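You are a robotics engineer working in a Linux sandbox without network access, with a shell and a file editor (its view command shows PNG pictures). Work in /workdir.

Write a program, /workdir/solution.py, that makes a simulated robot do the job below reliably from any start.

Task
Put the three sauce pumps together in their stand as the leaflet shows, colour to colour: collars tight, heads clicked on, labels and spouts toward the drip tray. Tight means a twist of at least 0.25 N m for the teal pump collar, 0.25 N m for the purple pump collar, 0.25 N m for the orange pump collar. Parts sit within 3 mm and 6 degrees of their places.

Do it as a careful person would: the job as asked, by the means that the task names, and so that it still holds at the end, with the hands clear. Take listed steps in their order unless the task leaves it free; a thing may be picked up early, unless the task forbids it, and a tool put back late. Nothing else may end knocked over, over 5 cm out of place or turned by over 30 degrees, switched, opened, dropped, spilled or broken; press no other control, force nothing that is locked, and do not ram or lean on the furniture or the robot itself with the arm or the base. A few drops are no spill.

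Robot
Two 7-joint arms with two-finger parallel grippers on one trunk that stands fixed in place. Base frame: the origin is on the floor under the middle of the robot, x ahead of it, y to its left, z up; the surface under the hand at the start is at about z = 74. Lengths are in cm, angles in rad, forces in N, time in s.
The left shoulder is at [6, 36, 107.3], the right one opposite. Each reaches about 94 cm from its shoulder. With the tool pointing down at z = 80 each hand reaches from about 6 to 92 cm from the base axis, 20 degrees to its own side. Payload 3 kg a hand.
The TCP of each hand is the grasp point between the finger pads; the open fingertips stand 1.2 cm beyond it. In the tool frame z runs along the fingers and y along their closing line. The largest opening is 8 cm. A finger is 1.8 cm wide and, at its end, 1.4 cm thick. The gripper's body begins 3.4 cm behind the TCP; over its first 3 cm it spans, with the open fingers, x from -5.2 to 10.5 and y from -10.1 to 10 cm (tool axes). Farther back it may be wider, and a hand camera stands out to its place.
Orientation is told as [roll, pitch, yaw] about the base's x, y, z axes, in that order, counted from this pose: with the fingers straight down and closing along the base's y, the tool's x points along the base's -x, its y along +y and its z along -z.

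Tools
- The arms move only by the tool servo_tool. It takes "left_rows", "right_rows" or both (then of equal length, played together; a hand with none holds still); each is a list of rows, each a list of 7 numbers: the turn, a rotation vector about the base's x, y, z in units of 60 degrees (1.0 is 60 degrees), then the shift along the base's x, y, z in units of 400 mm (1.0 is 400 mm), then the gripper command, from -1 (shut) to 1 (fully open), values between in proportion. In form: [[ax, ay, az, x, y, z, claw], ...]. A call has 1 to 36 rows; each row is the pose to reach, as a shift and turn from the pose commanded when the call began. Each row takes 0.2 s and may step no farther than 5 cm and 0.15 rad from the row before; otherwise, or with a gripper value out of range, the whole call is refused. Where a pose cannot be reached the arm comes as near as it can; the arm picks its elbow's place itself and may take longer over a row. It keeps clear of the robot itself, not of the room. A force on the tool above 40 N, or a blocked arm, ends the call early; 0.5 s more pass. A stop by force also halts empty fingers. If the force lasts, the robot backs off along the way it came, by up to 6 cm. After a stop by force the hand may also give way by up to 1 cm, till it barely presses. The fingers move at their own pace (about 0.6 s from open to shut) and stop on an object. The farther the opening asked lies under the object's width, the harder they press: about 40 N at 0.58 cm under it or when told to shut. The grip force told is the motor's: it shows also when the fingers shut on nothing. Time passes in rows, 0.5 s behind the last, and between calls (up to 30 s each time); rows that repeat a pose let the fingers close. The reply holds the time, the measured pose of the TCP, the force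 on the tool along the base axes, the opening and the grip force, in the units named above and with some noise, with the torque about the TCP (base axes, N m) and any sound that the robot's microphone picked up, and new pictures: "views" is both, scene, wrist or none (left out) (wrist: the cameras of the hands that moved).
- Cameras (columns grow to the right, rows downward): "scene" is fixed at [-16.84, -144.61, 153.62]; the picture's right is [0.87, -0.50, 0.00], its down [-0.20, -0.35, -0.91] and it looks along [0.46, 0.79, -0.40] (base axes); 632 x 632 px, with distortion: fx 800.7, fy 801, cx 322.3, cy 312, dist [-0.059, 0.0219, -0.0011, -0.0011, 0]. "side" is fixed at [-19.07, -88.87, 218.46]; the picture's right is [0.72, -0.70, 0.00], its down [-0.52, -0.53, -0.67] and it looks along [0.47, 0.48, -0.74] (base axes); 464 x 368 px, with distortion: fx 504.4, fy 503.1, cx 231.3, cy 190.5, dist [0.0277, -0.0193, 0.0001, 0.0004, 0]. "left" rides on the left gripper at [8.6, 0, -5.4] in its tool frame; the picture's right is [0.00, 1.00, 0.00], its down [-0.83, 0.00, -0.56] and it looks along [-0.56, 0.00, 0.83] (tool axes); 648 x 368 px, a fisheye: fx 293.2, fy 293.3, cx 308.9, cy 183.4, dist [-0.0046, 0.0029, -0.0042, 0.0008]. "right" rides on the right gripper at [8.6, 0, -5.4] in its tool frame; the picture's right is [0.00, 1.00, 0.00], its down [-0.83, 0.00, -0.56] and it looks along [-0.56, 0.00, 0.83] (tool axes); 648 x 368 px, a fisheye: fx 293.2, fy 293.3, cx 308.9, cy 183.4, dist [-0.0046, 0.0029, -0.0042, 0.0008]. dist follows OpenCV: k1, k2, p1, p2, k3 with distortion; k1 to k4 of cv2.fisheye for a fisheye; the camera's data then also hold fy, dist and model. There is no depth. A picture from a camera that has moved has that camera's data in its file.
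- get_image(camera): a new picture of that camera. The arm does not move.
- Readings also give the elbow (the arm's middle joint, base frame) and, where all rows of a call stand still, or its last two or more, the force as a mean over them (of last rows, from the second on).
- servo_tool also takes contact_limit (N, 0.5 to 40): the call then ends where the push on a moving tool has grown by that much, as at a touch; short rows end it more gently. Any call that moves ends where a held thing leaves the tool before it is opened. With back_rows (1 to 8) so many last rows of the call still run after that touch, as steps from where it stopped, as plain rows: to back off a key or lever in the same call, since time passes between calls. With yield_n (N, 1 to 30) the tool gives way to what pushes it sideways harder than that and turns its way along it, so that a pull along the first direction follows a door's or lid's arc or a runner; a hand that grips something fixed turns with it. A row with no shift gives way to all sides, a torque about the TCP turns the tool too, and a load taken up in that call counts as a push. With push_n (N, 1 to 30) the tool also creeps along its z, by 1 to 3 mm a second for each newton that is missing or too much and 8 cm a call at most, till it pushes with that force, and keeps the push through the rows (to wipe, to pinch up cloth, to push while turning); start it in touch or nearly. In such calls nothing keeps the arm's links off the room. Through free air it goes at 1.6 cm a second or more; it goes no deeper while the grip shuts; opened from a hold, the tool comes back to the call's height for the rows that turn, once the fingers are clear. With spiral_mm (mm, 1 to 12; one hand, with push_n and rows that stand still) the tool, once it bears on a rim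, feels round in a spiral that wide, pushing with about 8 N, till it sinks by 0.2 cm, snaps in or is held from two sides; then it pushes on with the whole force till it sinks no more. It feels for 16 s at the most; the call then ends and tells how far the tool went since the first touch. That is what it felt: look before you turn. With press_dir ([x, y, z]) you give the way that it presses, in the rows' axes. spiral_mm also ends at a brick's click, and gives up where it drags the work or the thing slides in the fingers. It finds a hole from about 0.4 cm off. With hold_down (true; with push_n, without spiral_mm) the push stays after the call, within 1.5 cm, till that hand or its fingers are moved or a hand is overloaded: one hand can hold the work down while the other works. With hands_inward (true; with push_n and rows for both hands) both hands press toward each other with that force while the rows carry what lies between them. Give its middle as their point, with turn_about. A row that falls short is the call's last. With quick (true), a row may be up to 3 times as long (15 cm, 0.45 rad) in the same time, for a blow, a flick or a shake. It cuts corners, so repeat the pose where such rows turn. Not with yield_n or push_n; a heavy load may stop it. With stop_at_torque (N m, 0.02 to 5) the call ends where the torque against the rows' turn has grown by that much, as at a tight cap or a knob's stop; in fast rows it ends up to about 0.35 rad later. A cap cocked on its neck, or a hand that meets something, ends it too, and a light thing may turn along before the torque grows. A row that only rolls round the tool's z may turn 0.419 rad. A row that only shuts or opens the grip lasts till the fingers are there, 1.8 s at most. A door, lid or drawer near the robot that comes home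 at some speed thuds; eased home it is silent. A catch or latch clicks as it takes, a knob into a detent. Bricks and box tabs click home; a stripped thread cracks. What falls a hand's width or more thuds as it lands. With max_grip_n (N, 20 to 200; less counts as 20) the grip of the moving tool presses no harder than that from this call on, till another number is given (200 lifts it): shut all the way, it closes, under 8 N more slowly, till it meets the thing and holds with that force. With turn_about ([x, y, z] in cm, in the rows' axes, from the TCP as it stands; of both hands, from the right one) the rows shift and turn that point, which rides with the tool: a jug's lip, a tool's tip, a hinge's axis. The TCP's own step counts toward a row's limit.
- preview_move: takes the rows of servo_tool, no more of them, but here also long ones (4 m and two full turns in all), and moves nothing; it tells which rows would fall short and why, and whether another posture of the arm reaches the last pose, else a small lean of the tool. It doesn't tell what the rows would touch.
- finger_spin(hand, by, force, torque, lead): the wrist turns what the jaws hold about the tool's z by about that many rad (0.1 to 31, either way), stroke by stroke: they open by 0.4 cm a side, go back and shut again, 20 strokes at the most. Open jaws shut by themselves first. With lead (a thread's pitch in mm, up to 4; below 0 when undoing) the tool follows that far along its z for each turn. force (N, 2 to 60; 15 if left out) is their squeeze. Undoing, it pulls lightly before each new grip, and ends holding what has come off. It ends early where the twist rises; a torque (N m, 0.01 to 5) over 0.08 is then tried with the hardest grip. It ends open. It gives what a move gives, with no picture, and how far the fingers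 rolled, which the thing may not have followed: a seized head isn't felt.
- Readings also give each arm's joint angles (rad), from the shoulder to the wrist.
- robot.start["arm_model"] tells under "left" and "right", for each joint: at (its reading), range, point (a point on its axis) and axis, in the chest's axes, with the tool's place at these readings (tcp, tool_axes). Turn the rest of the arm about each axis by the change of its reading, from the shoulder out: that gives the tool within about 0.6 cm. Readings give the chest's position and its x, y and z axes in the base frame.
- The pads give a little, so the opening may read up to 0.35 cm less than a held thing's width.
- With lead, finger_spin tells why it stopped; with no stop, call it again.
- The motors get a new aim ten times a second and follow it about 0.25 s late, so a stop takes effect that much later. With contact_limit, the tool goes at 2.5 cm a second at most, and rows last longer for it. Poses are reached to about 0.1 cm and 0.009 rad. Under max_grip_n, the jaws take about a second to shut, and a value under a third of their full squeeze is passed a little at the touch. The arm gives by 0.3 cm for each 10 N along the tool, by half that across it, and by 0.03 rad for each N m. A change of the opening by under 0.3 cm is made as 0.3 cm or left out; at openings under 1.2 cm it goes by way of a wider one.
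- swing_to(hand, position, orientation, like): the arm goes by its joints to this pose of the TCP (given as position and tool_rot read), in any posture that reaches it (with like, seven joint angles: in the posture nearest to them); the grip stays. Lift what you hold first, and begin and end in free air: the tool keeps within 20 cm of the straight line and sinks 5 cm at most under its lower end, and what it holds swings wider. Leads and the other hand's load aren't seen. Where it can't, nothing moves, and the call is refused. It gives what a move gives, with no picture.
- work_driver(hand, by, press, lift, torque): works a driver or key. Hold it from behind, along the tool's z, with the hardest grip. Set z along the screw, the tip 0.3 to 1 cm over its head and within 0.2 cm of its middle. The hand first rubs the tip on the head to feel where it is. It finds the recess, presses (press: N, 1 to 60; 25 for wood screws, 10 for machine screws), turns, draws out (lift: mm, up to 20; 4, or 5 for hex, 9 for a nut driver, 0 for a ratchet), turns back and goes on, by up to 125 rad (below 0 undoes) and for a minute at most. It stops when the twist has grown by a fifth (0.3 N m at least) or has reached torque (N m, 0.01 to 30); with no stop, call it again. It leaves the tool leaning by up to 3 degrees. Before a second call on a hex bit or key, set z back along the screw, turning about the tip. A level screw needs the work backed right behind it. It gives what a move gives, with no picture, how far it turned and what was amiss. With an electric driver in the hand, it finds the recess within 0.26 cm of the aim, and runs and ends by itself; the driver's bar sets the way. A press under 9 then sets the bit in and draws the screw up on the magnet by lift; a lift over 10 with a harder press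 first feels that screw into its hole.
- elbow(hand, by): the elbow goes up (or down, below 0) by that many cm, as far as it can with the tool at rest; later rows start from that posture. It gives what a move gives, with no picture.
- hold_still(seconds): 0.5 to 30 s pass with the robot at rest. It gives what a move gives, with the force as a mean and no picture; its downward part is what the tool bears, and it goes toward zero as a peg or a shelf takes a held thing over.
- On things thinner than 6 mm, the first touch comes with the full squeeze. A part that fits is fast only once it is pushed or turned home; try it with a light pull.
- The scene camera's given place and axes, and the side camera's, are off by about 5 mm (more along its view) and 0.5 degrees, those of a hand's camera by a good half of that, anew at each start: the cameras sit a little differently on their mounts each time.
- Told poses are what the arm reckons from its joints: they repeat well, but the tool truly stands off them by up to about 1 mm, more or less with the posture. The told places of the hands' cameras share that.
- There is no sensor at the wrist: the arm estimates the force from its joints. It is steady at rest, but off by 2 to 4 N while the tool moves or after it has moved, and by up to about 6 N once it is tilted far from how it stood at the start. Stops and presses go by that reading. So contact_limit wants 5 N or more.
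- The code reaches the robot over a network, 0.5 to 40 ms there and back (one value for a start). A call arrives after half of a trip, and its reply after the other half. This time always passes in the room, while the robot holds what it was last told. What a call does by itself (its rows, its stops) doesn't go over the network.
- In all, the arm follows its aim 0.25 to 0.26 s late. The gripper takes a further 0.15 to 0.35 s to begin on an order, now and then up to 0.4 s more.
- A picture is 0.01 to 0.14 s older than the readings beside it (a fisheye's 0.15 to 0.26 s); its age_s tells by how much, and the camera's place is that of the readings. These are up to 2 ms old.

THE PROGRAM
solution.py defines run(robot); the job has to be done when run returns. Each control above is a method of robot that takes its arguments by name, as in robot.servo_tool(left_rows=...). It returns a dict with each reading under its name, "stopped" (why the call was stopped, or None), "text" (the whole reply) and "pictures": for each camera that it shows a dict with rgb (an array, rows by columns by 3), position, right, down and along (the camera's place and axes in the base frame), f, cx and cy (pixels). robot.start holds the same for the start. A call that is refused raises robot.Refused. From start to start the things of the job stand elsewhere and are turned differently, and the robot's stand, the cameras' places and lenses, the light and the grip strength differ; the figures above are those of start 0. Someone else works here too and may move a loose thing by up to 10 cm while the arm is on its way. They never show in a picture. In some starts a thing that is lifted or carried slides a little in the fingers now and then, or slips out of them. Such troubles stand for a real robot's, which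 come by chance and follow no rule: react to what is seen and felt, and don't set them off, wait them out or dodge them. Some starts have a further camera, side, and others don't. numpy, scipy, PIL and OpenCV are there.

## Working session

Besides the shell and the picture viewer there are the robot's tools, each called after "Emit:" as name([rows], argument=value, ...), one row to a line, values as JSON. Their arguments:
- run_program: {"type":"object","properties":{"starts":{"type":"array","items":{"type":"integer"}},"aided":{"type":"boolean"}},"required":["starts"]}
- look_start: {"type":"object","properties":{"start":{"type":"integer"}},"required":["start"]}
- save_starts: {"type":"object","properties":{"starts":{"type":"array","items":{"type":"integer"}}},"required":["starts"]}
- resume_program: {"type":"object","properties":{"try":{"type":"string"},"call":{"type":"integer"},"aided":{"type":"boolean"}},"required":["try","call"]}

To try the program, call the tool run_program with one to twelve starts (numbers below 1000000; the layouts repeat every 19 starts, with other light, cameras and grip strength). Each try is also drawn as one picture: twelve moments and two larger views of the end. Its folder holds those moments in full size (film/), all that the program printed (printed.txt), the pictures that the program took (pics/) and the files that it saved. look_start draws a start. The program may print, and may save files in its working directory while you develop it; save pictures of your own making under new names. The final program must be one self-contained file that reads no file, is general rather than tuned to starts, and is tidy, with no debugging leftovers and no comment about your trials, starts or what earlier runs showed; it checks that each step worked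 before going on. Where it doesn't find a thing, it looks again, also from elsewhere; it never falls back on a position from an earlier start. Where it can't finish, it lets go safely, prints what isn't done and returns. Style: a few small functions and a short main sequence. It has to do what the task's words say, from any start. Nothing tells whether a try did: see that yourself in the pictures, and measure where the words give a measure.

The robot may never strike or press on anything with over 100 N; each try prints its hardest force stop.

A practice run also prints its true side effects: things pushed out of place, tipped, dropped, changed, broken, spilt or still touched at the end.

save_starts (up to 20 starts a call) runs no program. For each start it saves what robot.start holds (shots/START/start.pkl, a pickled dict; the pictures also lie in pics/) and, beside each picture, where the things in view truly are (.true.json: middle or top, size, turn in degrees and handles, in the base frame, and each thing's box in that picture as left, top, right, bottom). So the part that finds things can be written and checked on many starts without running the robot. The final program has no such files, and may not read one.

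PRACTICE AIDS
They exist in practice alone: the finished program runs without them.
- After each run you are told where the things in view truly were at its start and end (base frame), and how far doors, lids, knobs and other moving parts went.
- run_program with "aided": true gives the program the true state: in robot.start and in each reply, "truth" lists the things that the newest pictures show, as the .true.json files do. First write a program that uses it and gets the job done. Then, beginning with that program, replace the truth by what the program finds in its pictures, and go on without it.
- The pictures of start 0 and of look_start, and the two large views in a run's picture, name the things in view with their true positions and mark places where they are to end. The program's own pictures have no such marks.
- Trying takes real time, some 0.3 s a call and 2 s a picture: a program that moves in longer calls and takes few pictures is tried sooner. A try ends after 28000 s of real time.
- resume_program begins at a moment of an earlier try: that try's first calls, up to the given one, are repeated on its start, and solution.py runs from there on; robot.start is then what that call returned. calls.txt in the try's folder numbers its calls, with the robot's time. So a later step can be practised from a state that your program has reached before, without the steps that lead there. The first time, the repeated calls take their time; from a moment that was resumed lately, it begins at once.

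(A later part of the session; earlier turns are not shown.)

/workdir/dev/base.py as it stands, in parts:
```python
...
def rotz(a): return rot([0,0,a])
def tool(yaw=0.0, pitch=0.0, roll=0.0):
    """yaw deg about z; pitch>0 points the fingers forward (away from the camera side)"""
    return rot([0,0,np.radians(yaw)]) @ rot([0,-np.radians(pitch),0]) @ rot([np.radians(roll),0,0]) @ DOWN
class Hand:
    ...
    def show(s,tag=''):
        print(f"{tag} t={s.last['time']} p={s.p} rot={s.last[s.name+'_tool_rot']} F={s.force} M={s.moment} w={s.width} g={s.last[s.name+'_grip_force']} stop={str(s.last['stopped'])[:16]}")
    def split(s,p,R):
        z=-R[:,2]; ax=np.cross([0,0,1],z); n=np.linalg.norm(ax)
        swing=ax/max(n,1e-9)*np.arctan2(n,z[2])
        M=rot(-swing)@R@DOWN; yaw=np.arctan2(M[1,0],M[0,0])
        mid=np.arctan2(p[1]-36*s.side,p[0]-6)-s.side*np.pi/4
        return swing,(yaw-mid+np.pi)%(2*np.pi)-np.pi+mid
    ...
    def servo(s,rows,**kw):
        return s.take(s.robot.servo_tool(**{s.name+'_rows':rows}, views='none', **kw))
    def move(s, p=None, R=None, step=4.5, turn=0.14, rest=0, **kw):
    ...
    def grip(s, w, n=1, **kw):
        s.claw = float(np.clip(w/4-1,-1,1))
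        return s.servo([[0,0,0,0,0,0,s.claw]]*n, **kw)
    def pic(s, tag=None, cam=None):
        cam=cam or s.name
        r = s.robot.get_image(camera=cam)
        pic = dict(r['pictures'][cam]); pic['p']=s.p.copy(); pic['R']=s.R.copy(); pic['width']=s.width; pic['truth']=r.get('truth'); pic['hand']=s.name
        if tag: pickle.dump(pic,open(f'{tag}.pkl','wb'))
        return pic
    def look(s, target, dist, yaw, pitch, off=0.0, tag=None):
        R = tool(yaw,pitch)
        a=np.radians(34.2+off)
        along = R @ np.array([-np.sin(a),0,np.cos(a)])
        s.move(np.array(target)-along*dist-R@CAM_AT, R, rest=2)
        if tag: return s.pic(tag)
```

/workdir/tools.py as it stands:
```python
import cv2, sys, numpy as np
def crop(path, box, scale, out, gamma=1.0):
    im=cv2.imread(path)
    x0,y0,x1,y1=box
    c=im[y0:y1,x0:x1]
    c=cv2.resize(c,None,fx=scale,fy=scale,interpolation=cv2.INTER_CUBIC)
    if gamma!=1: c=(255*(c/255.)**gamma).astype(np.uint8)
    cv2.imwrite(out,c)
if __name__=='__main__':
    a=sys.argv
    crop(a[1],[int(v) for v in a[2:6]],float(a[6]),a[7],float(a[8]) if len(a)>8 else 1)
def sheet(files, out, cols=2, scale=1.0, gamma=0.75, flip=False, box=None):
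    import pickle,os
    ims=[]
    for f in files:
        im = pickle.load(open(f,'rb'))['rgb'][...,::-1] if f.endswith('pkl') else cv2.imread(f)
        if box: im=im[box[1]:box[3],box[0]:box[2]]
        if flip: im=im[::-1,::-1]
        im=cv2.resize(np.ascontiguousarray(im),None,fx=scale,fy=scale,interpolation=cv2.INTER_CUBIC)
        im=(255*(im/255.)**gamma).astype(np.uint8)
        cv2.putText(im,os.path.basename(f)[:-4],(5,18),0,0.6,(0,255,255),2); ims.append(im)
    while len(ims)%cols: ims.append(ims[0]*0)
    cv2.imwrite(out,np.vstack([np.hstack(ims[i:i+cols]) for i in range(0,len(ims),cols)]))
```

```bash
cd /workdir; cat > dev/ex7.py <<'EOF'
def run(robot):
    L,H = Hand(robot,'left'),Hand(robot,'right')
    T={}
    def upd(h,tag=None):
        for t in h.pic(tag)['truth']: T[t['name']]=t
    def pr(*ns): print('   ',[(n,T[n]['centre'],T[n]['yaw'],T[n]['tilt']) for n in ns])
    C=lambda n:np.array(T[n]['centre'])
    Z=np.array([0,0,1.])
    S=np.array([67,-9,74.])
    P={c:S+[3.1,y,0] for c,y in (('teal',8.5),('purple',0),('orange',-8.5))}
    H.claw=0.4
    g=P['purple']+Z*12.85; H.move(g+Z*7,tool(20)); H.move(g,step=1.5,rest=1); H.grip(0,max_grip_n=200); H.show('gripped')
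    for k in range(14):
        H.servo([[0,0,-0.035/1.047,0,0,0,-1]]*3); print(H.last['right_tool_rot'][2],H.moment,H.force)
        if k%5==4: upd(H); pr('purple pump collar','purple tasting bottle','pump stand')
    H.grip(5.6); H.move(H.p+Z*8); H.move([60,-30,98],tool()); upd(H)
    for c,pitch in (('purple',0),('teal',15)):
        n=c+' pump head'; yaw=T[n]['yaw']+90; R=tool(yaw,pitch); H.claw=0.2
        H.move([*C(n)[:2],96],R); H.move(C(n)+Z*8,R,rest=2); upd(H)
        g=C(n)+Z*1.1+rotz(np.radians(yaw))@[2.35,0,0]; H.move(g+Z*3,R); H.move(g,R,step=1,rest=1); H.grip(0); H.show('head gripped')
        H.move(g+Z*18,R,rest=2); upd(H,'h_hand'+c); pr(n)
        R=tool(0,pitch); g=P[c]+Z*(15.8+2.4); H.move(g+Z*3,R); H.move(g+Z*0.6,R,rest=2); H.show('over'); upd(H,'h_over'+c); pr(n,c+' pump tube')
        H.move(g-Z*3,R,step=0.3,contact_limit=5); H.show('down'); upd(H,'h_down'+c); pr(n,c+' pump tube')
        for k in range(14):
            H.servo([[0,0,0,0,0,-0.15/40,-1]]*2); print(H.p,H.force)
            if H.force[2]>32 or H.last['stopped']: break
        upd(H,'h_pushed'+c); pr(n,c+' pump tube')
        for k in range(10):
            H.servo([[0,0,0,0,0,0.2/40,-1]]*2); print(H.p,H.force)
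            if H.force[2]<-5 or H.last['stopped']: break
        H.grip(4.4); H.move(H.p+Z*6,rest=2); upd(H,'h_done'+c); pr(n,c+' pump tube',c+' tasting bottle')
    H.look(P['purple']+Z*12,22,0,35,0,tag='final')
EOF
cat dev/base.py dev/ex7.py > solution.py
```

```text
(no output)
```

Emit:
resume_program(try="009_start0", call=176, aided=true)

```text
start 0: the program ran to its end; ended at 493 s after 107 calls; force stops 0; side effects: none; picture: runs/010_start0/film.png
truly, at the start (base frame, cm): teal tasting bottle middle [81.6, 28.6, 80.6], turned 94.0 degrees; teal pump tube middle [77.8, -46.8, 82.8], turned 90.0 degrees; purple tasting bottle middle [79.7, 10.5, 80.6], turned 163.0 degrees; purple pump tube middle [77.8, -31.2, 82.8], turned 90.0 degrees; orange tasting bottle middle [67.3, 24.1, 80.6], turned 100.0 degrees; orange pump tube middle [77.8, -39.0, 82.8], turned 90.0 degrees; steel drip tray middle [56.4, 25.3, 76.0], turned 111.0 degrees; teal pump collar middle [69.8, -39.0, 76.2], turned 90.0 degrees; teal pump head middle [58.9, -31.2, 76.5], turned -90.0 degrees; purple pump collar middle [67.7, -47.4, 76.2], turned 146.0 degrees; purple pump head middle [56.8, -37.5, 76.5], turned -132.0 degrees; orange pump collar middle [70.7, -32.5, 76.2], turned 126.0 degrees; orange pump head middle [59.0, -46.8, 76.5], turned -90.0 degrees; grey bottle board middle [68.1, 20.5, 74.6], turned -89.0 degrees; grey parts board middle [67.3, -39.0, 79.6], turned -90.0 degrees; pump stand middle [67.0, -9.0, 75.5], turned -90.0 degrees
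truly, at the end (base frame, cm): teal tasting bottle middle [70.1, -0.5, 80.4], turned -90.0 degrees; teal pump tube middle [70.2, -0.5, 83.4], turned 119.0 degrees; purple tasting bottle middle [70.1, -9.0, 80.4], turned -91.0 degrees; purple pump tube middle [70.2, -9.0, 83.4], turned 113.0 degrees; orange tasting bottle middle [72.0, -19.1, 80.4], turned -110.0 degrees; orange pump tube middle [77.6, -23.3, 81.2], turned 9.0 degrees; steel drip tray middle [60.6, 21.9, 76.0], turned 111.0 degrees; teal pump collar middle [70.1, -0.5, 85.4], turned -112.0 degrees; teal pump head middle [67.9, -0.4, 90.0], turned -92.0 degrees; purple pump collar middle [70.1, -9.0, 85.4], turned -52.0 degrees; purple pump head middle [67.8, -9.1, 89.9], turned -89.0 degrees; orange pump collar middle [70.7, -32.5, 76.2], turned 126.0 degrees; orange pump head middle [59.0, -46.8, 76.5], turned -90.0 degrees; pump stand middle [67.0, -9.0, 75.5], turned -90.0 degrees; pump leaflet middle [94.8, -7.4, 87.3], turned -90.0 degrees; grey bottle board middle [68.1, 20.5, 74.6], turned -89.0 degrees
  -8.97 90.77] [-1.9 -1.6 15.8]
[70.19 -8.97 90.77] [-0.6 -0.8 12.3]
[70.18 -8.98 90.77] [ 0.8 -0.1  9. ]
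[70.13 -8.96 90.79] [0.5 0.1 5.9]
[70.12 -8.99 90.8 ] [0.5 0.4 2.9]
[70.08 -9.03 90.82] [-0.4 -0.2 -1.5]
[70.07 -9.   91.07] [-0.7 -0.2 -2.8]
[70.07 -9.05 91.25] [-0.6 -0.1 -3. ]
[70.08 -9.03 91.48] [-0.4 -0.1 -3.1]
    [('purple pump head', [67.8, -9.1, 89.9], -89.0, 1), ('purple pump tube', [70.2, -9.0, 83.4], 113.0, 0), ('purple tasting bottle', [70.1, -9.0, 80.4], -91.0, 0)]
head gripped t=458.4 p=[ 61.32 -31.27  77.58] rot=[0.0, -0.262, 0.004] F=[-0.4 -1.7 -0.3] M=[-0.01 -0.04  0.07] w=2.45 g=40.0 stop=None
    [('teal pump head', [58.8, -31.1, 94.8], -92.0, 5)]
over t=465.1 p=[70.1  -0.4  92.68] rot=[-0.002, -0.264, 0.005] F=[-0.5 -0.7 -1. ] M=[ 0.09 -0.22  0.02] w=2.45 g=40.1 stop=None
    [('teal pump head', [67.7, -0.3, 91.9], -92.0, 4), ('teal pump tube', [70.2, -0.5, 83.4], 119.0, 0)]
   NOTE ["stopped in row 6 (right hand): the force on the tool changed by as much as was asked; the commanded pose now lies on the row's line, as far along as the tool got"]
down t=466.9 p=[70.16 -0.4  91.74] rot=[0.0, -0.264, 0.003] F=[ 0.3 -0.7  1.9] M=[-0.07 -0.2   0.04] w=2.45 g=40.1 stop=stopped in row 6
    [('teal pump head', [67.8, -0.4, 90.9], -92.0, 4), ('teal pump tube', [70.1, -0.5, 83.4], 119.0, 1)]
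[70.17 -0.4  91.69] [ 0.4 -0.6  2.8]
[70.15 -0.4  91.61] [ 0.9 -0.2  4. ]
[70.13 -0.42 91.52] [ 1.4 -0.7  3.9]
[70.17 -0.41 91.47] [ 1.3 -1.   5.5]
[70.12 -0.4  91.43] [ 2.1 -0.1  7.4]
[70.19 -0.4  91.38] [2.  0.  8.1]
[70.22 -0.4  91.34] [ 1.9 -0.2 10.1]
[70.24 -0.4  91.3 ] [ 1.  -0.6 11.9]
[70.24 -0.39 91.26] [ 0.5 -1.  13.5]
   NOTE ['heard: snap']
[70.2  -0.4  90.82] [ 2.1 -0.8  9.4]
[70.2  -0.4  90.82] [ 1.5 -1.1 12.1]
[70.2  -0.4  90.82] [ 1.  -1.5 13.6]
[70.21 -0.39 90.81] [ 0.  -2.2 16.8]
[70.22 -0.38 90.81] [-0.2 -2.5 18.4]
    [('teal pump head', [67.9, -0.3, 90.0], -92.0, 4), ('teal pump tube', [70.1, -0.4, 83.4], 120.0, 0)]
[70.22 -0.38 90.81] [-0.2 -2.3 17. ]
[70.21 -0.39 90.81] [ 0.8 -1.7 13.8]
[70.21 -0.39 90.81] [ 1.5 -1.  10.6]
[70.19 -0.39 90.81] [ 2.6 -0.3  7.6]
[70.14 -0.42 90.85] [ 2.4 -0.1  4.2]
[70.13 -0.42 90.85] [1.6 0.4 2.1]
[70.1  -0.43 90.87] [ 1.   0.2 -2.5]
[70.1  -0.43 91.1 ] [ 0.6  0.1 -3. ]
[70.12 -0.42 91.26] [ 0.1 -0.2 -3.5]
[70.12 -0.44 91.46] [ 0.4  0.  -4.5]
    [('teal pump head', [67.9, -0.4, 90.0], -92.0, 4), ('teal pump tube', [70.2, -0.5, 83.4], 119.0, 0), ('teal tasting bottle', [70.1, -0.5, 80.4], -90.0, 0)]
```

```bash
cd /workdir; cut -c1-220 runs/010*/printed.txt | head -80; python3 -c "
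from tools import *
d='runs/010_start0/'; e='runs/009_start0/'; f='runs/008_start0/'
sheet([f+'t_purple.pkl',f+'t_teal_over.pkl',e+'c_handpurple.pkl',e+'c_overpurple.pkl']+[d+f'{i}.pkl' for i in 'h_handpurple h_overpurple h_pushedteal final'.split()],'tmp/a.png',4,1.5,flip=True,box=(160,0,460,368))
"
```

```text
gripped t=391.9 p=[70.12 -9.04 86.91] rot=[0.003, 0.002, 0.351] F=[ 0.1 -0.8  0.5] M=[ 0.03 -0.05  0.1 ] w=3.92 g=40.0 stop=None
0.316 [ 0.   -0.07  0.13] [-0.7 -0.7  0.7]
0.298 [0.01 0.   0.65] [-0.3 -1.3  0.4]
0.264 [ 0.06 -0.14  0.54] [ 0.1 -0.8  0.5]
0.227 [-0.09 -0.08  0.64] [-1.1 -0.8  0.8]
0.19 [-0.01 -0.05  0.55] [-0.1 -0.7  0.3]
    [('purple pump collar', [70.1, -9.0, 85.4], -50.0, 0), ('purple tasting bottle', [70.1, -9.0, 80.4], -92.0, 0), ('pump stand', [67.0, -9.0, 75.5], -90.0, 0)]
0.155 [-0.05 -0.07  0.5 ] [-0.2 -1.2  0.2]
0.119 [-0.08 -0.18  0.47] [-0.4 -1.9  0.7]
0.082 [-0.07 -0.22  0.32] [-0.8 -1.4  1. ]
0.047 [0.   0.01 0.37] [1.5 0.8 0.6]
0.012 [-0.01  0.03  0.58] [0.4 0.  0.1]
    [('purple pump collar', [70.1, -9.0, 85.4], -51.0, 0), ('purple tasting bottle', [70.1, -9.0, 80.4], -92.0, 0), ('pump stand', [67.0, -9.0, 75.5], -90.0, 0)]
-0.017 [ 0.04 -0.05  0.67] [-0.6 -0.7  0.3]
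-0.049 [0.11 0.01 0.81] [-0.6 -1.6  0. ]
-0.08 [0.11 0.1  0.82] [-0.2 -2.  -0.1]
-0.117 [0.07 0.06 0.85] [-0.1 -1.6 -0.4]
head gripped t=419.0 p=[ 58.52 -39.04  77.49] rot=[-0.005, 0.002, -0.738] F=[-0.2 -1.   0.3] M=[ 0.02 -0.24  0.02] w=2.45 g=39.4 stop=None
    [('purple pump head', [56.7, -37.5, 94.7], -131.0, 1)]
over t=424.3 p=[70.03 -9.   92.78] rot=[-0.007, -0.002, 0.0] F=[-0.9 -1.3 -0.9] M=[ 0.14 -0.05  0.2 ] w=2.45 g=39.9 stop=None
    [('purple pump head', [67.7, -9.1, 91.9], -89.0, 1), ('purple pump tube', [70.2, -9.0, 83.4], 112.0, 0)]
   NOTE ["stopped in row 7 (right hand): the force on the tool changed by as much as was asked; the commanded pose now lies on the row's line, as far along as the tool got"]
down t=426.2 p=[70.13 -8.98 91.65] rot=[-0.005, -0.002, 0.0] F=[ 0.  -0.8  1.4] M=[ 0.11 -0.19  0.04] w=2.45 g=39.9 stop=stopped in row 7
    [('purple pump head', [67.8, -9.0, 90.7], -89.0, 0), ('purple pump tube', [70.1, -9.0, 83.4], 113.0, 0)]
[70.11 -9.01 91.64] [0.6 0.3 3.6]
[70.14 -8.97 91.55] [-0.5 -0.5  5.2]
[70.12 -8.99 91.5 ] [0.  0.4 6.6]
[70.14 -8.98 91.4 ] [-0.2  0.7  7.7]
[70.14 -8.98 91.37] [-0.7  0.4  8.8]
[70.13 -9.   91.31] [-1.   0.2 10.4]
[70.14 -9.   91.27] [-1.9  0.  12.8]
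[70.15 -9.   91.24] [-2.  -0.1 14.1]
   NOTE ['heard: snap']
[70.16 -8.98 90.79] [-1.2 -0.1  9.7]
[70.17 -8.98 90.79] [-2.1 -0.3 12.8]
[70.16 -8.97 90.78] [-1.  -0.9 13.9]
[70.2  -8.97 90.77] [-3.4 -1.  17.4]
[70.2  -8.95 90.76] [-2.8 -1.8 19. ]
[70.21 -8.95 90.76] [-3.5 -2.1 20.7]
    [('purple pump head', [67.8, -9.0, 89.8], -89.0, 0), ('purple pump tube', [70.2, -9.0, 83.4], 113.0, 0)]
[70.21 -8.96 90.77] [-3.  -2.  19.1]
[70.2  -8.97 90.77] [-1.9 -1.6 15.8]
[70.19 -8.97 90.77] [-0.6 -0.8 12.3]
[70.18 -8.98 90.77] [ 0.8 -0.1  9. ]
[70.13 -8.96 90.79] [0.5 0.1 5.9]
[70.12 -8.99 90.8 ] [0.5 0.4 2.9]
[70.08 -9.03 90.82] [-0.4 -0.2 -1.5]
[70.07 -9.   91.07] [-0.7 -0.2 -2.8]
[70.07 -9.05 91.25] [-0.6 -0.1 -3. ]
[70.08 -9.03 91.48] [-0.4 -0.1 -3.1]
    [('purple pump head', [67.8, -9.1, 89.9], -89.0, 1), ('purple pump tube', [70.2, -9.0, 83.4], 113.0, 0), ('purple tasting bottle', [70.1, -9.0, 80.4], -91.0, 0)]
head gripped t=458.4 p=[ 61.32 -31.27  77.58] rot=[0.0, -0.262, 0.004] F=[-0.4 -1.7 -0.3] M=[-0.01 -0.04  0.07] w=2.45 g=40.0 stop=None
    [('teal pump head', [58.8, -31.1, 94.8], -92.0, 5)]
over t=465.1 p=[70.1  -0.4  92.68] rot=[-0.002, -0.264, 0.005] F=[-0.5 -0.7 -1. ] M=[ 0.09 -0.22  0.02] w=2.45 g=40.1 stop=None
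    [('teal pump head', [67.7, -0.3, 91.9], -92.0, 4), ('teal pump tube', [70.2, -0.5, 83.4], 119.0, 0)]
   NOTE ["stopped in row 6 (right hand): the force on the tool changed by as much as was asked; the commanded pose now lies on the row's line, as far along as the tool got"]
down t=466.9 p=[70.16 -0.4  91.74] rot=[0.0, -0.264, 0.003] F=[ 0.3 -0.7  1.9] M=[-0.07 -0.2   0.04] w=2.45 g=40.1 stop=stopped in row 6
    [('teal pump head', [67.8, -0.4, 90.9], -92.0, 4), ('teal pump tube', [70.1, -0.5, 83.4], 119.0, 1)]
[70.17 -0.4  91.69] [ 0.4 -0.6  2.8]
[70.15 -0.4  91.61] [ 0.9 -0.2  4. ]
[70.13 -0.42 91.52] [ 1.4 -0.7  3.9]
[70.17 -0.41 91.47] [ 1.3 -1.   5.5]
[70.12 -0.4  91.43] [ 2.1 -0.1  7.4]
[70.19 -0.4  91.38] [2.  0.  8.1]
[70.22 -0.4  91.34] [ 1.9 -0.2 10.1]
[70.24 -0.4  91.3 ] [ 1.  -0.6 11.9]
[70.24 -0.39 91.26] [ 0.5 -1.  13.5]
   NOTE ['heard: snap']
[70.2  -0.4  90.82] [ 2.1 -0.8  9.4]
[70.2  -0.4  90.82] [ 1.5 -1.1 12.1]
[70.2  -0.4  90.82] [ 1.  -1.5 13.6]
[70.21 -0.39 90.81] [ 0.  -2.2 16.8]
[70.22 -0.38 90.81] [-0.2 -2.5 18.4]
    [('teal pump head', [67.9, -0.3, 90.0], -92.0, 4), ('teal pump tube', [70.1, -0.4, 83.4], 120.0, 0)]
[70.22 -0.38 90.81] [-0.2 -2.3 17. ]
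[70.21 -0.39 90.81] [ 0.8 -1.7 13.8]
[70.21 -0.39 90.81] [ 1.5 -1.  10.6]
[70.19 -0.39 90.81] [ 2.6 -0.3  7.6]
[70.14 -0.42 90.85] [ 2.4 -0.1  4.2]
[70.13 -0.42 90.85] [1.6 0.4 2.1]
```

View /workdir/tmp/a.png

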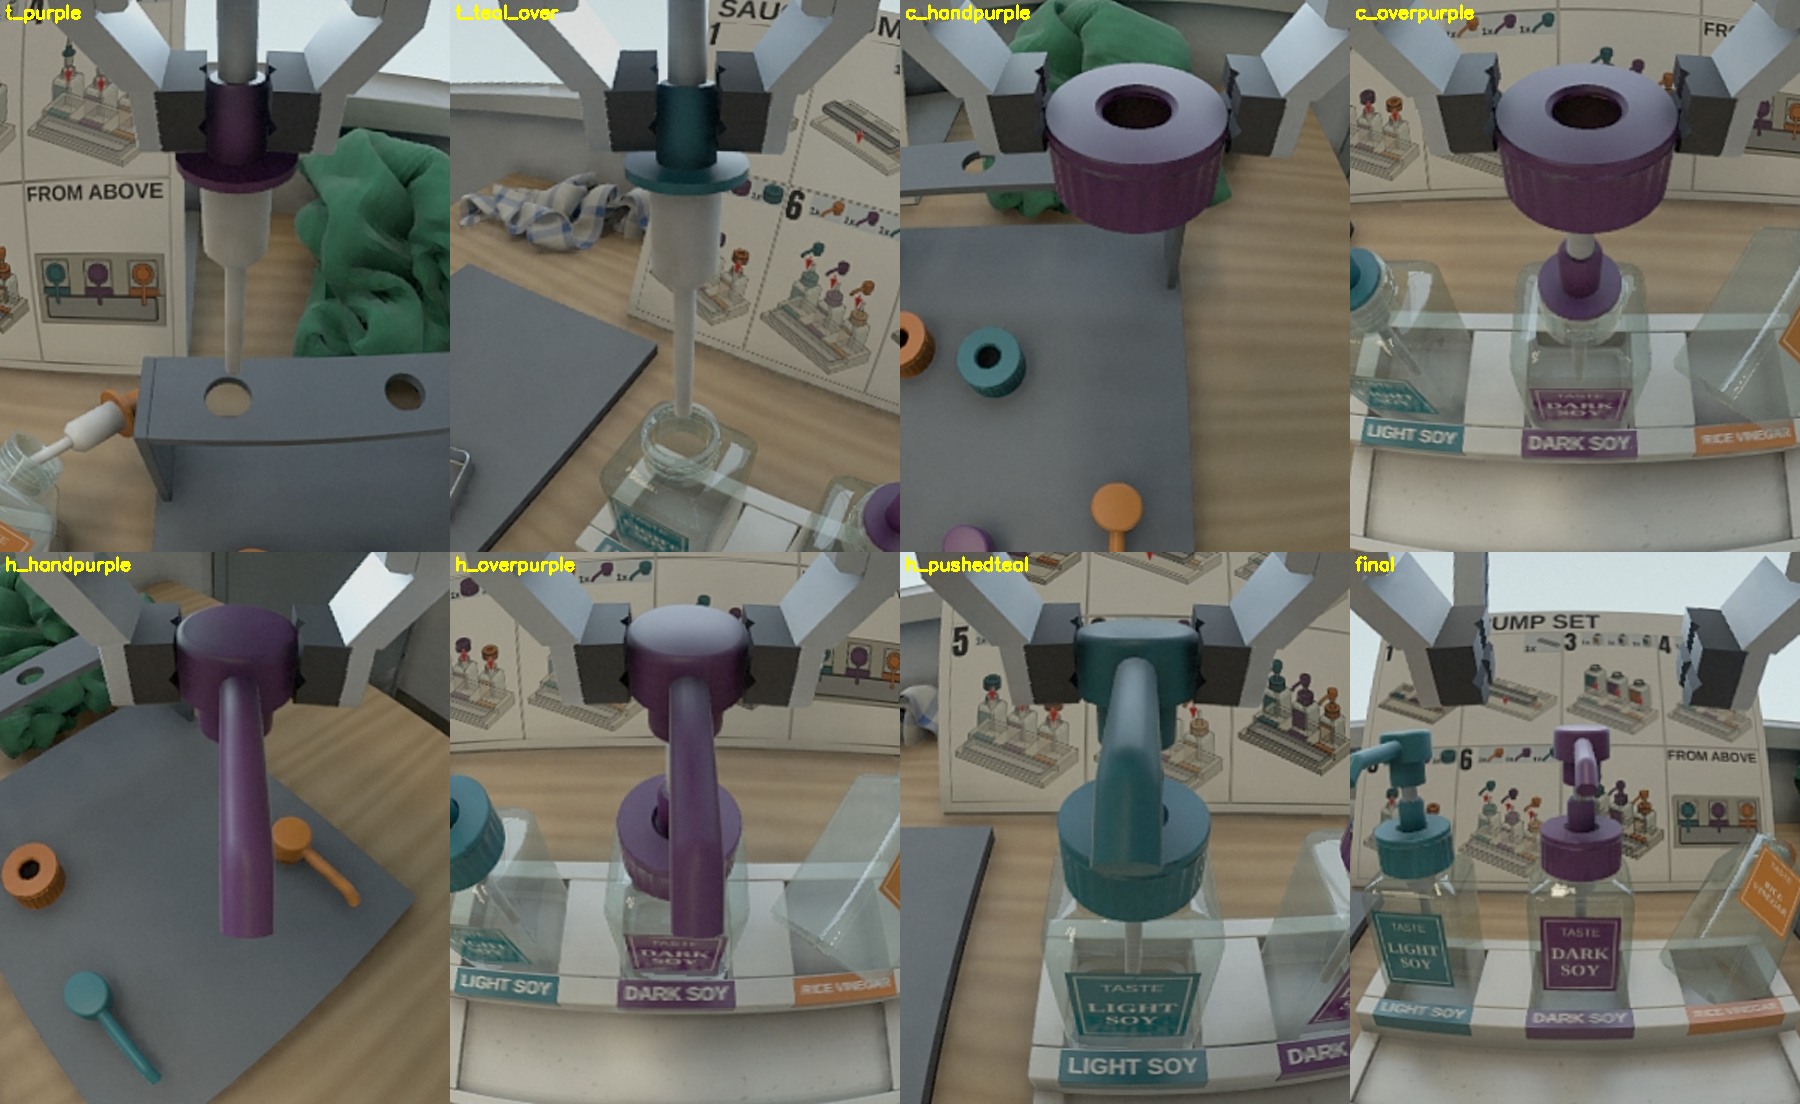

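```bash
cd /workdir && ls -la . dev tmp runs && cat dev/base.py dev/geo.py tools.py
```

```text
.:
total 44
drwxr-xr-x  8 agent agent 4096 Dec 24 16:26 .
drwxr-xr-x 22 root  root  4096 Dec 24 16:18 ..
drwxr-xr-x  2 agent agent 4096 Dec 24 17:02 dev
drwxr-xr-x  2 agent agent 4096 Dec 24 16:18 pics
drwxr-xr-x 11 agent agent 4096 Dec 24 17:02 runs
drwxr-xr-x 21 agent agent 4096 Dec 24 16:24 shots
-rw-r--r--  1 agent agent 5562 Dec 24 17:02 solution.py
drwxr-xr-x  3 agent agent 4096 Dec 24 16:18 start0
drwxr-xr-x  2 agent agent 4096 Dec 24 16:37 tmp
-rw-r--r--  1 agent agent 1111 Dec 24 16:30 tools.py

dev:
total 64
drwxr-xr-x 2 agent agent 4096 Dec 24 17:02 .
drwxr-xr-x 8 agent agent 4096 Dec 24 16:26 ..
-rw-r--r-- 1 agent agent 1795 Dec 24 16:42 ba.py
-rw-r--r-- 1 agent agent 3586 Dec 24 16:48 base.py
-rw-r--r-- 1 agent agent  989 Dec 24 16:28 ex1.py
-rw-r--r-- 1 agent agent 2118 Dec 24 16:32 ex2.py
-rw-r--r-- 1 agent agent 1396 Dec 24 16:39 ex3.py
-rw-r--r-- 1 agent agent 1744 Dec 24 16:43 ex4.py
-rw-r--r-- 1 agent agent 2250 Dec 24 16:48 ex5.py
-rw-r--r-- 1 agent agent 1357 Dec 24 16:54 ex6.py
-rw-r--r-- 1 agent agent 1976 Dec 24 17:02 ex7.py
-rw-r--r-- 1 agent agent 1639 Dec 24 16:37 geo.py
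-rw-r--r-- 1 agent agent  602 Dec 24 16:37 m1.py
-rw-r--r-- 1 agent agent  670 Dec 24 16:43 m2.py
-rw-r--r-- 1 agent agent  898 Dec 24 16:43 m3.py
-rw-r--r-- 1 agent agent  886 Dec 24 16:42 meas.py

runs:
total 44
drwxr-xr-x 11 agent agent 4096 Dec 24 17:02 .
drwxr-xr-x  8 agent agent 4096 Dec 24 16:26 ..
drwxr-xr-x  3 agent agent 4096 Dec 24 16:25 002_start7
drwxr-xr-x  4 agent agent 4096 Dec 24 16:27 003_start0
drwxr-xr-x  4 agent agent 4096 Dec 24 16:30 004_start0
drwxr-xr-x  4 agent agent 4096 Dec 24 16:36 005_start0
drwxr-xr-x  4 agent agent 4096 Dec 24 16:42 006_start0
drwxr-xr-x  4 agent agent 4096 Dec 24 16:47 007_start0
drwxr-xr-x  4 agent agent 4096 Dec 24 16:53 008_start0
drwxr-xr-x  4 agent agent 4096 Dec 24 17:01 009_start0
drwxr-xr-x  4 agent agent 4096 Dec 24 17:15 010_start0

tmp:
total 22992
drwxr-xr-x 2 agent agent    4096 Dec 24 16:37 .
drwxr-xr-x 8 agent agent    4096 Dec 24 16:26 ..
-rw-r--r-- 1 agent agent 2484618 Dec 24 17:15 a.png
-rw-r--r-- 1 agent agent 3111437 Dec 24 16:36 b.png
-rw-r--r-- 1 agent agent 2753662 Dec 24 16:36 c.png
-rw-r--r-- 1 agent agent 2803234 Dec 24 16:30 d.png
-rw-r--r-- 1 agent agent     176 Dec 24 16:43 mountL.npy
-rw-r--r-- 1 agent agent     176 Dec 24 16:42 mountR.npy
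-rw-r--r-- 1 agent agent 2123354 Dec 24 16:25 sheet0a.png
-rw-r--r-- 1 agent agent 1963308 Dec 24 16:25 sheet0b.png
-rw-r--r-- 1 agent agent 1806551 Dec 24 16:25 sheet1a.png
-rw-r--r-- 1 agent agent 1950039 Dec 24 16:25 sheet1b.png
-rw-r--r-- 1 agent agent 1915767 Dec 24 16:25 sheet2a.png
-rw-r--r-- 1 agent agent 2588800 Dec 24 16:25 sheet2b.png
import numpy as np, cv2, pickle, time
from scipy.spatial.transform import Rotation as Rot
DOWN = np.diag([-1.0, 1.0, -1.0])
CAM_AT = np.array([8.6, 0, -5.4])
def rot(v): return Rot.from_rotvec(v).as_matrix()
def rotz(a): return rot([0,0,a])
def tool(yaw=0.0, pitch=0.0, roll=0.0):
    """yaw deg about z; pitch>0 points the fingers forward (away from the camera side)"""
    return rot([0,0,np.radians(yaw)]) @ rot([0,-np.radians(pitch),0]) @ rot([np.radians(roll),0,0]) @ DOWN
class Hand:
    def __init__(s, robot, name):
        s.robot, s.name = robot, name
        s.side = 1 if name=='left' else -1
        s.claw = 1.0
        s.take(robot.start)
    def take(s, r):
        s.last = r
        s.p = np.array(r[s.name+'_position'], float)
        s.R = Rot.from_euler('xyz', r[s.name+'_tool_rot']).as_matrix() @ DOWN
        s.width = r[s.name+'_gripper_width']
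        s.force = np.array(r[s.name+'_ft_force'])
        s.moment = np.array(r[s.name+'_moment'])
        s.q = np.array(r[s.name+'_joint angles'])
        s.notes=[l for l in r['text'].split('\n') if not l.startswith(('time','left_','right_','chest')) and 'joints allow' not in l and 'stops so far' not in l]
        if s.notes: print('   NOTE',[n[:250] for n in s.notes])
        return r
    def show(s,tag=''):
        print(f"{tag} t={s.last['time']} p={s.p} rot={s.last[s.name+'_tool_rot']} F={s.force} M={s.moment} w={s.width} g={s.last[s.name+'_grip_force']} stop={str(s.last['stopped'])[:16]}")
    def split(s,p,R):
        z=-R[:,2]; ax=np.cross([0,0,1],z); n=np.linalg.norm(ax)
        swing=ax/max(n,1e-9)*np.arctan2(n,z[2])
        M=rot(-swing)@R@DOWN; yaw=np.arctan2(M[1,0],M[0,0])
        mid=np.arctan2(p[1]-36*s.side,p[0]-6)-s.side*np.pi/4
        return swing,(yaw-mid+np.pi)%(2*np.pi)-np.pi+mid
    def rows(s, p, R, step, turn):
        d = np.asarray(p,float)-s.p
        (s0,y0),(s1,y1)=s.split(s.p,s.R),s.split(p,R)
        n = max(1,int(np.ceil(max(np.linalg.norm(d)/step, (abs(y1-y0)+np.linalg.norm(s1-s0))/turn))))
        out=[]
        for k in range(1,n+1):
            t=k/n; Q=rot(s0+t*(s1-s0))@rotz(y0+t*(y1-y0))@DOWN
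            out.append([*(Rot.from_matrix(Q@s.R.T).as_rotvec()/np.radians(60)),*(d*t/40),s.claw])
        return out
    def servo(s,rows,**kw):
        return s.take(s.robot.servo_tool(**{s.name+'_rows':rows}, views='none', **kw))
    def move(s, p=None, R=None, step=4.5, turn=0.14, rest=0, **kw):
        p = s.p if p is None else np.array(p,float); R = s.R if R is None else R
        for _ in range(4):
            rows = s.rows(p,R,step,turn); rows+=rows[-1:]*rest
            n=len(rows)
            r = s.servo(rows[:36] if n<=36 and abs(np.linalg.norm(rows[-1][:3]))<2.9 else rows[:20],**kw)
            if r['stopped'] or (np.linalg.norm(s.p-p)<1 and np.trace(R.T@s.R)>2.99) or kw: break
        pass
        return r
    def grip(s, w, n=1, **kw):
        s.claw = float(np.clip(w/4-1,-1,1))
        return s.servo([[0,0,0,0,0,0,s.claw]]*n, **kw)
    def pic(s, tag=None, cam=None):
        cam=cam or s.name
        r = s.robot.get_image(camera=cam)
        pic = dict(r['pictures'][cam]); pic['p']=s.p.copy(); pic['R']=s.R.copy(); pic['width']=s.width; pic['truth']=r.get('truth'); pic['hand']=s.name
        if tag: pickle.dump(pic,open(f'{tag}.pkl','wb'))
        return pic
    def look(s, target, dist, yaw, pitch, off=0.0, tag=None):
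        R = tool(yaw,pitch)
        a=np.radians(34.2+off)
        along = R @ np.array([-np.sin(a),0,np.cos(a)])
        s.move(np.array(target)-along*dist-R@CAM_AT, R, rest=2)
        if tag: return s.pic(tag)
import numpy as np, cv2, pickle, glob
from scipy.spatial.transform import Rotation as Rot
from scipy.optimize import least_squares
def rot(v): return Rot.from_rotvec(v).as_matrix()
class Cam:
    def __init__(s,pic,mount=np.zeros(6)):
        s.pic=pic; s.rgb=pic['rgb']
        A=np.array([pic['right'],pic['down'],pic['along']]).T
        u,_,vt=np.linalg.svd(A); s.A0=u@vt; s.c0=np.array(pic['position'])
        s.f=np.array([pic['f'],pic['fy']]); s.pp=np.array([pic['cx'],pic['cy']]); s.k=np.array(pic['dist'])
        s.set(mount)
    def set(s,m):
        s.c=s.c0+s.A0@m[:3]; s.A=s.A0@rot(m[3:]); return s
    def proj(s,P):
        q=(np.asarray(P,float)-s.c)@s.A
        r=np.hypot(q[...,0],q[...,1])+1e-12; t=np.arctan2(r,q[...,2]); t2=t*t
        td=t*(1+t2*(s.k[0]+t2*(s.k[1]+t2*(s.k[2]+t2*s.k[3]))))
        return q[...,:2]*(td/r)[...,None]*s.f+s.pp
    def local(s,uv):
        x=(np.asarray(uv,float)-s.pp)/s.f; td=np.linalg.norm(x,axis=-1)+1e-12; t=td.copy()
        for _ in range(5):
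            t2=t*t; t=td/(1+t2*(s.k[0]+t2*(s.k[1]+t2*(s.k[2]+t2*s.k[3]))))
        return np.concatenate([x*(np.sin(t)/td)[...,None],np.cos(t)[...,None]],-1)
    def ray(s,uv): return s.local(uv)@s.A.T
    def onz(s,uv,z):
        d=s.ray(uv); return s.c+d*((z-s.c[2])/d[...,2])[...,None]
    def ortho(s,o,ex,ey,nx,ny,res):
        a,b=np.meshgrid((np.arange(nx)-nx/2)*res,(np.arange(ny)-ny/2)*res)
        uv=s.proj(np.array(o)+a[...,None]*np.array(ex)+b[...,None]*np.array(ey)).astype(np.float32)
        return cv2.remap(s.rgb,uv[...,0],uv[...,1],cv2.INTER_CUBIC)
def load(f,m=np.zeros(6)): return Cam(pickle.load(open(f,'rb')),m)
import cv2, sys, numpy as np
def crop(path, box, scale, out, gamma=1.0):
    im=cv2.imread(path)
    x0,y0,x1,y1=box
    c=im[y0:y1,x0:x1]
    c=cv2.resize(c,None,fx=scale,fy=scale,interpolation=cv2.INTER_CUBIC)
    if gamma!=1: c=(255*(c/255.)**gamma).astype(np.uint8)
    cv2.imwrite(out,c)
if __name__=='__main__':
    a=sys.argv
    crop(a[1],[int(v) for v in a[2:6]],float(a[6]),a[7],float(a[8]) if len(a)>8 else 1)
def sheet(files, out, cols=2, scale=1.0, gamma=0.75, flip=False, box=None):
    import pickle,os
    ims=[]
    for f in files:
        im = pickle.load(open(f,'rb'))['rgb'][...,::-1] if f.endswith('pkl') else cv2.imread(f)
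        if box: im=im[box[1]:box[3],box[0]:box[2]]
        if flip: im=im[::-1,::-1]
        im=cv2.resize(np.ascontiguousarray(im),None,fx=scale,fy=scale,interpolation=cv2.INTER_CUBIC)
        im=(255*(im/255.)**gamma).astype(np.uint8)
        cv2.putText(im,os.path.basename(f)[:-4],(5,18),0,0.6,(0,255,255),2); ims.append(im)
    while len(ims)%cols: ims.append(ims[0]*0)
    cv2.imwrite(out,np.vstack([np.hstack(ims[i:i+cols]) for i in range(0,len(ims),cols)]))
```

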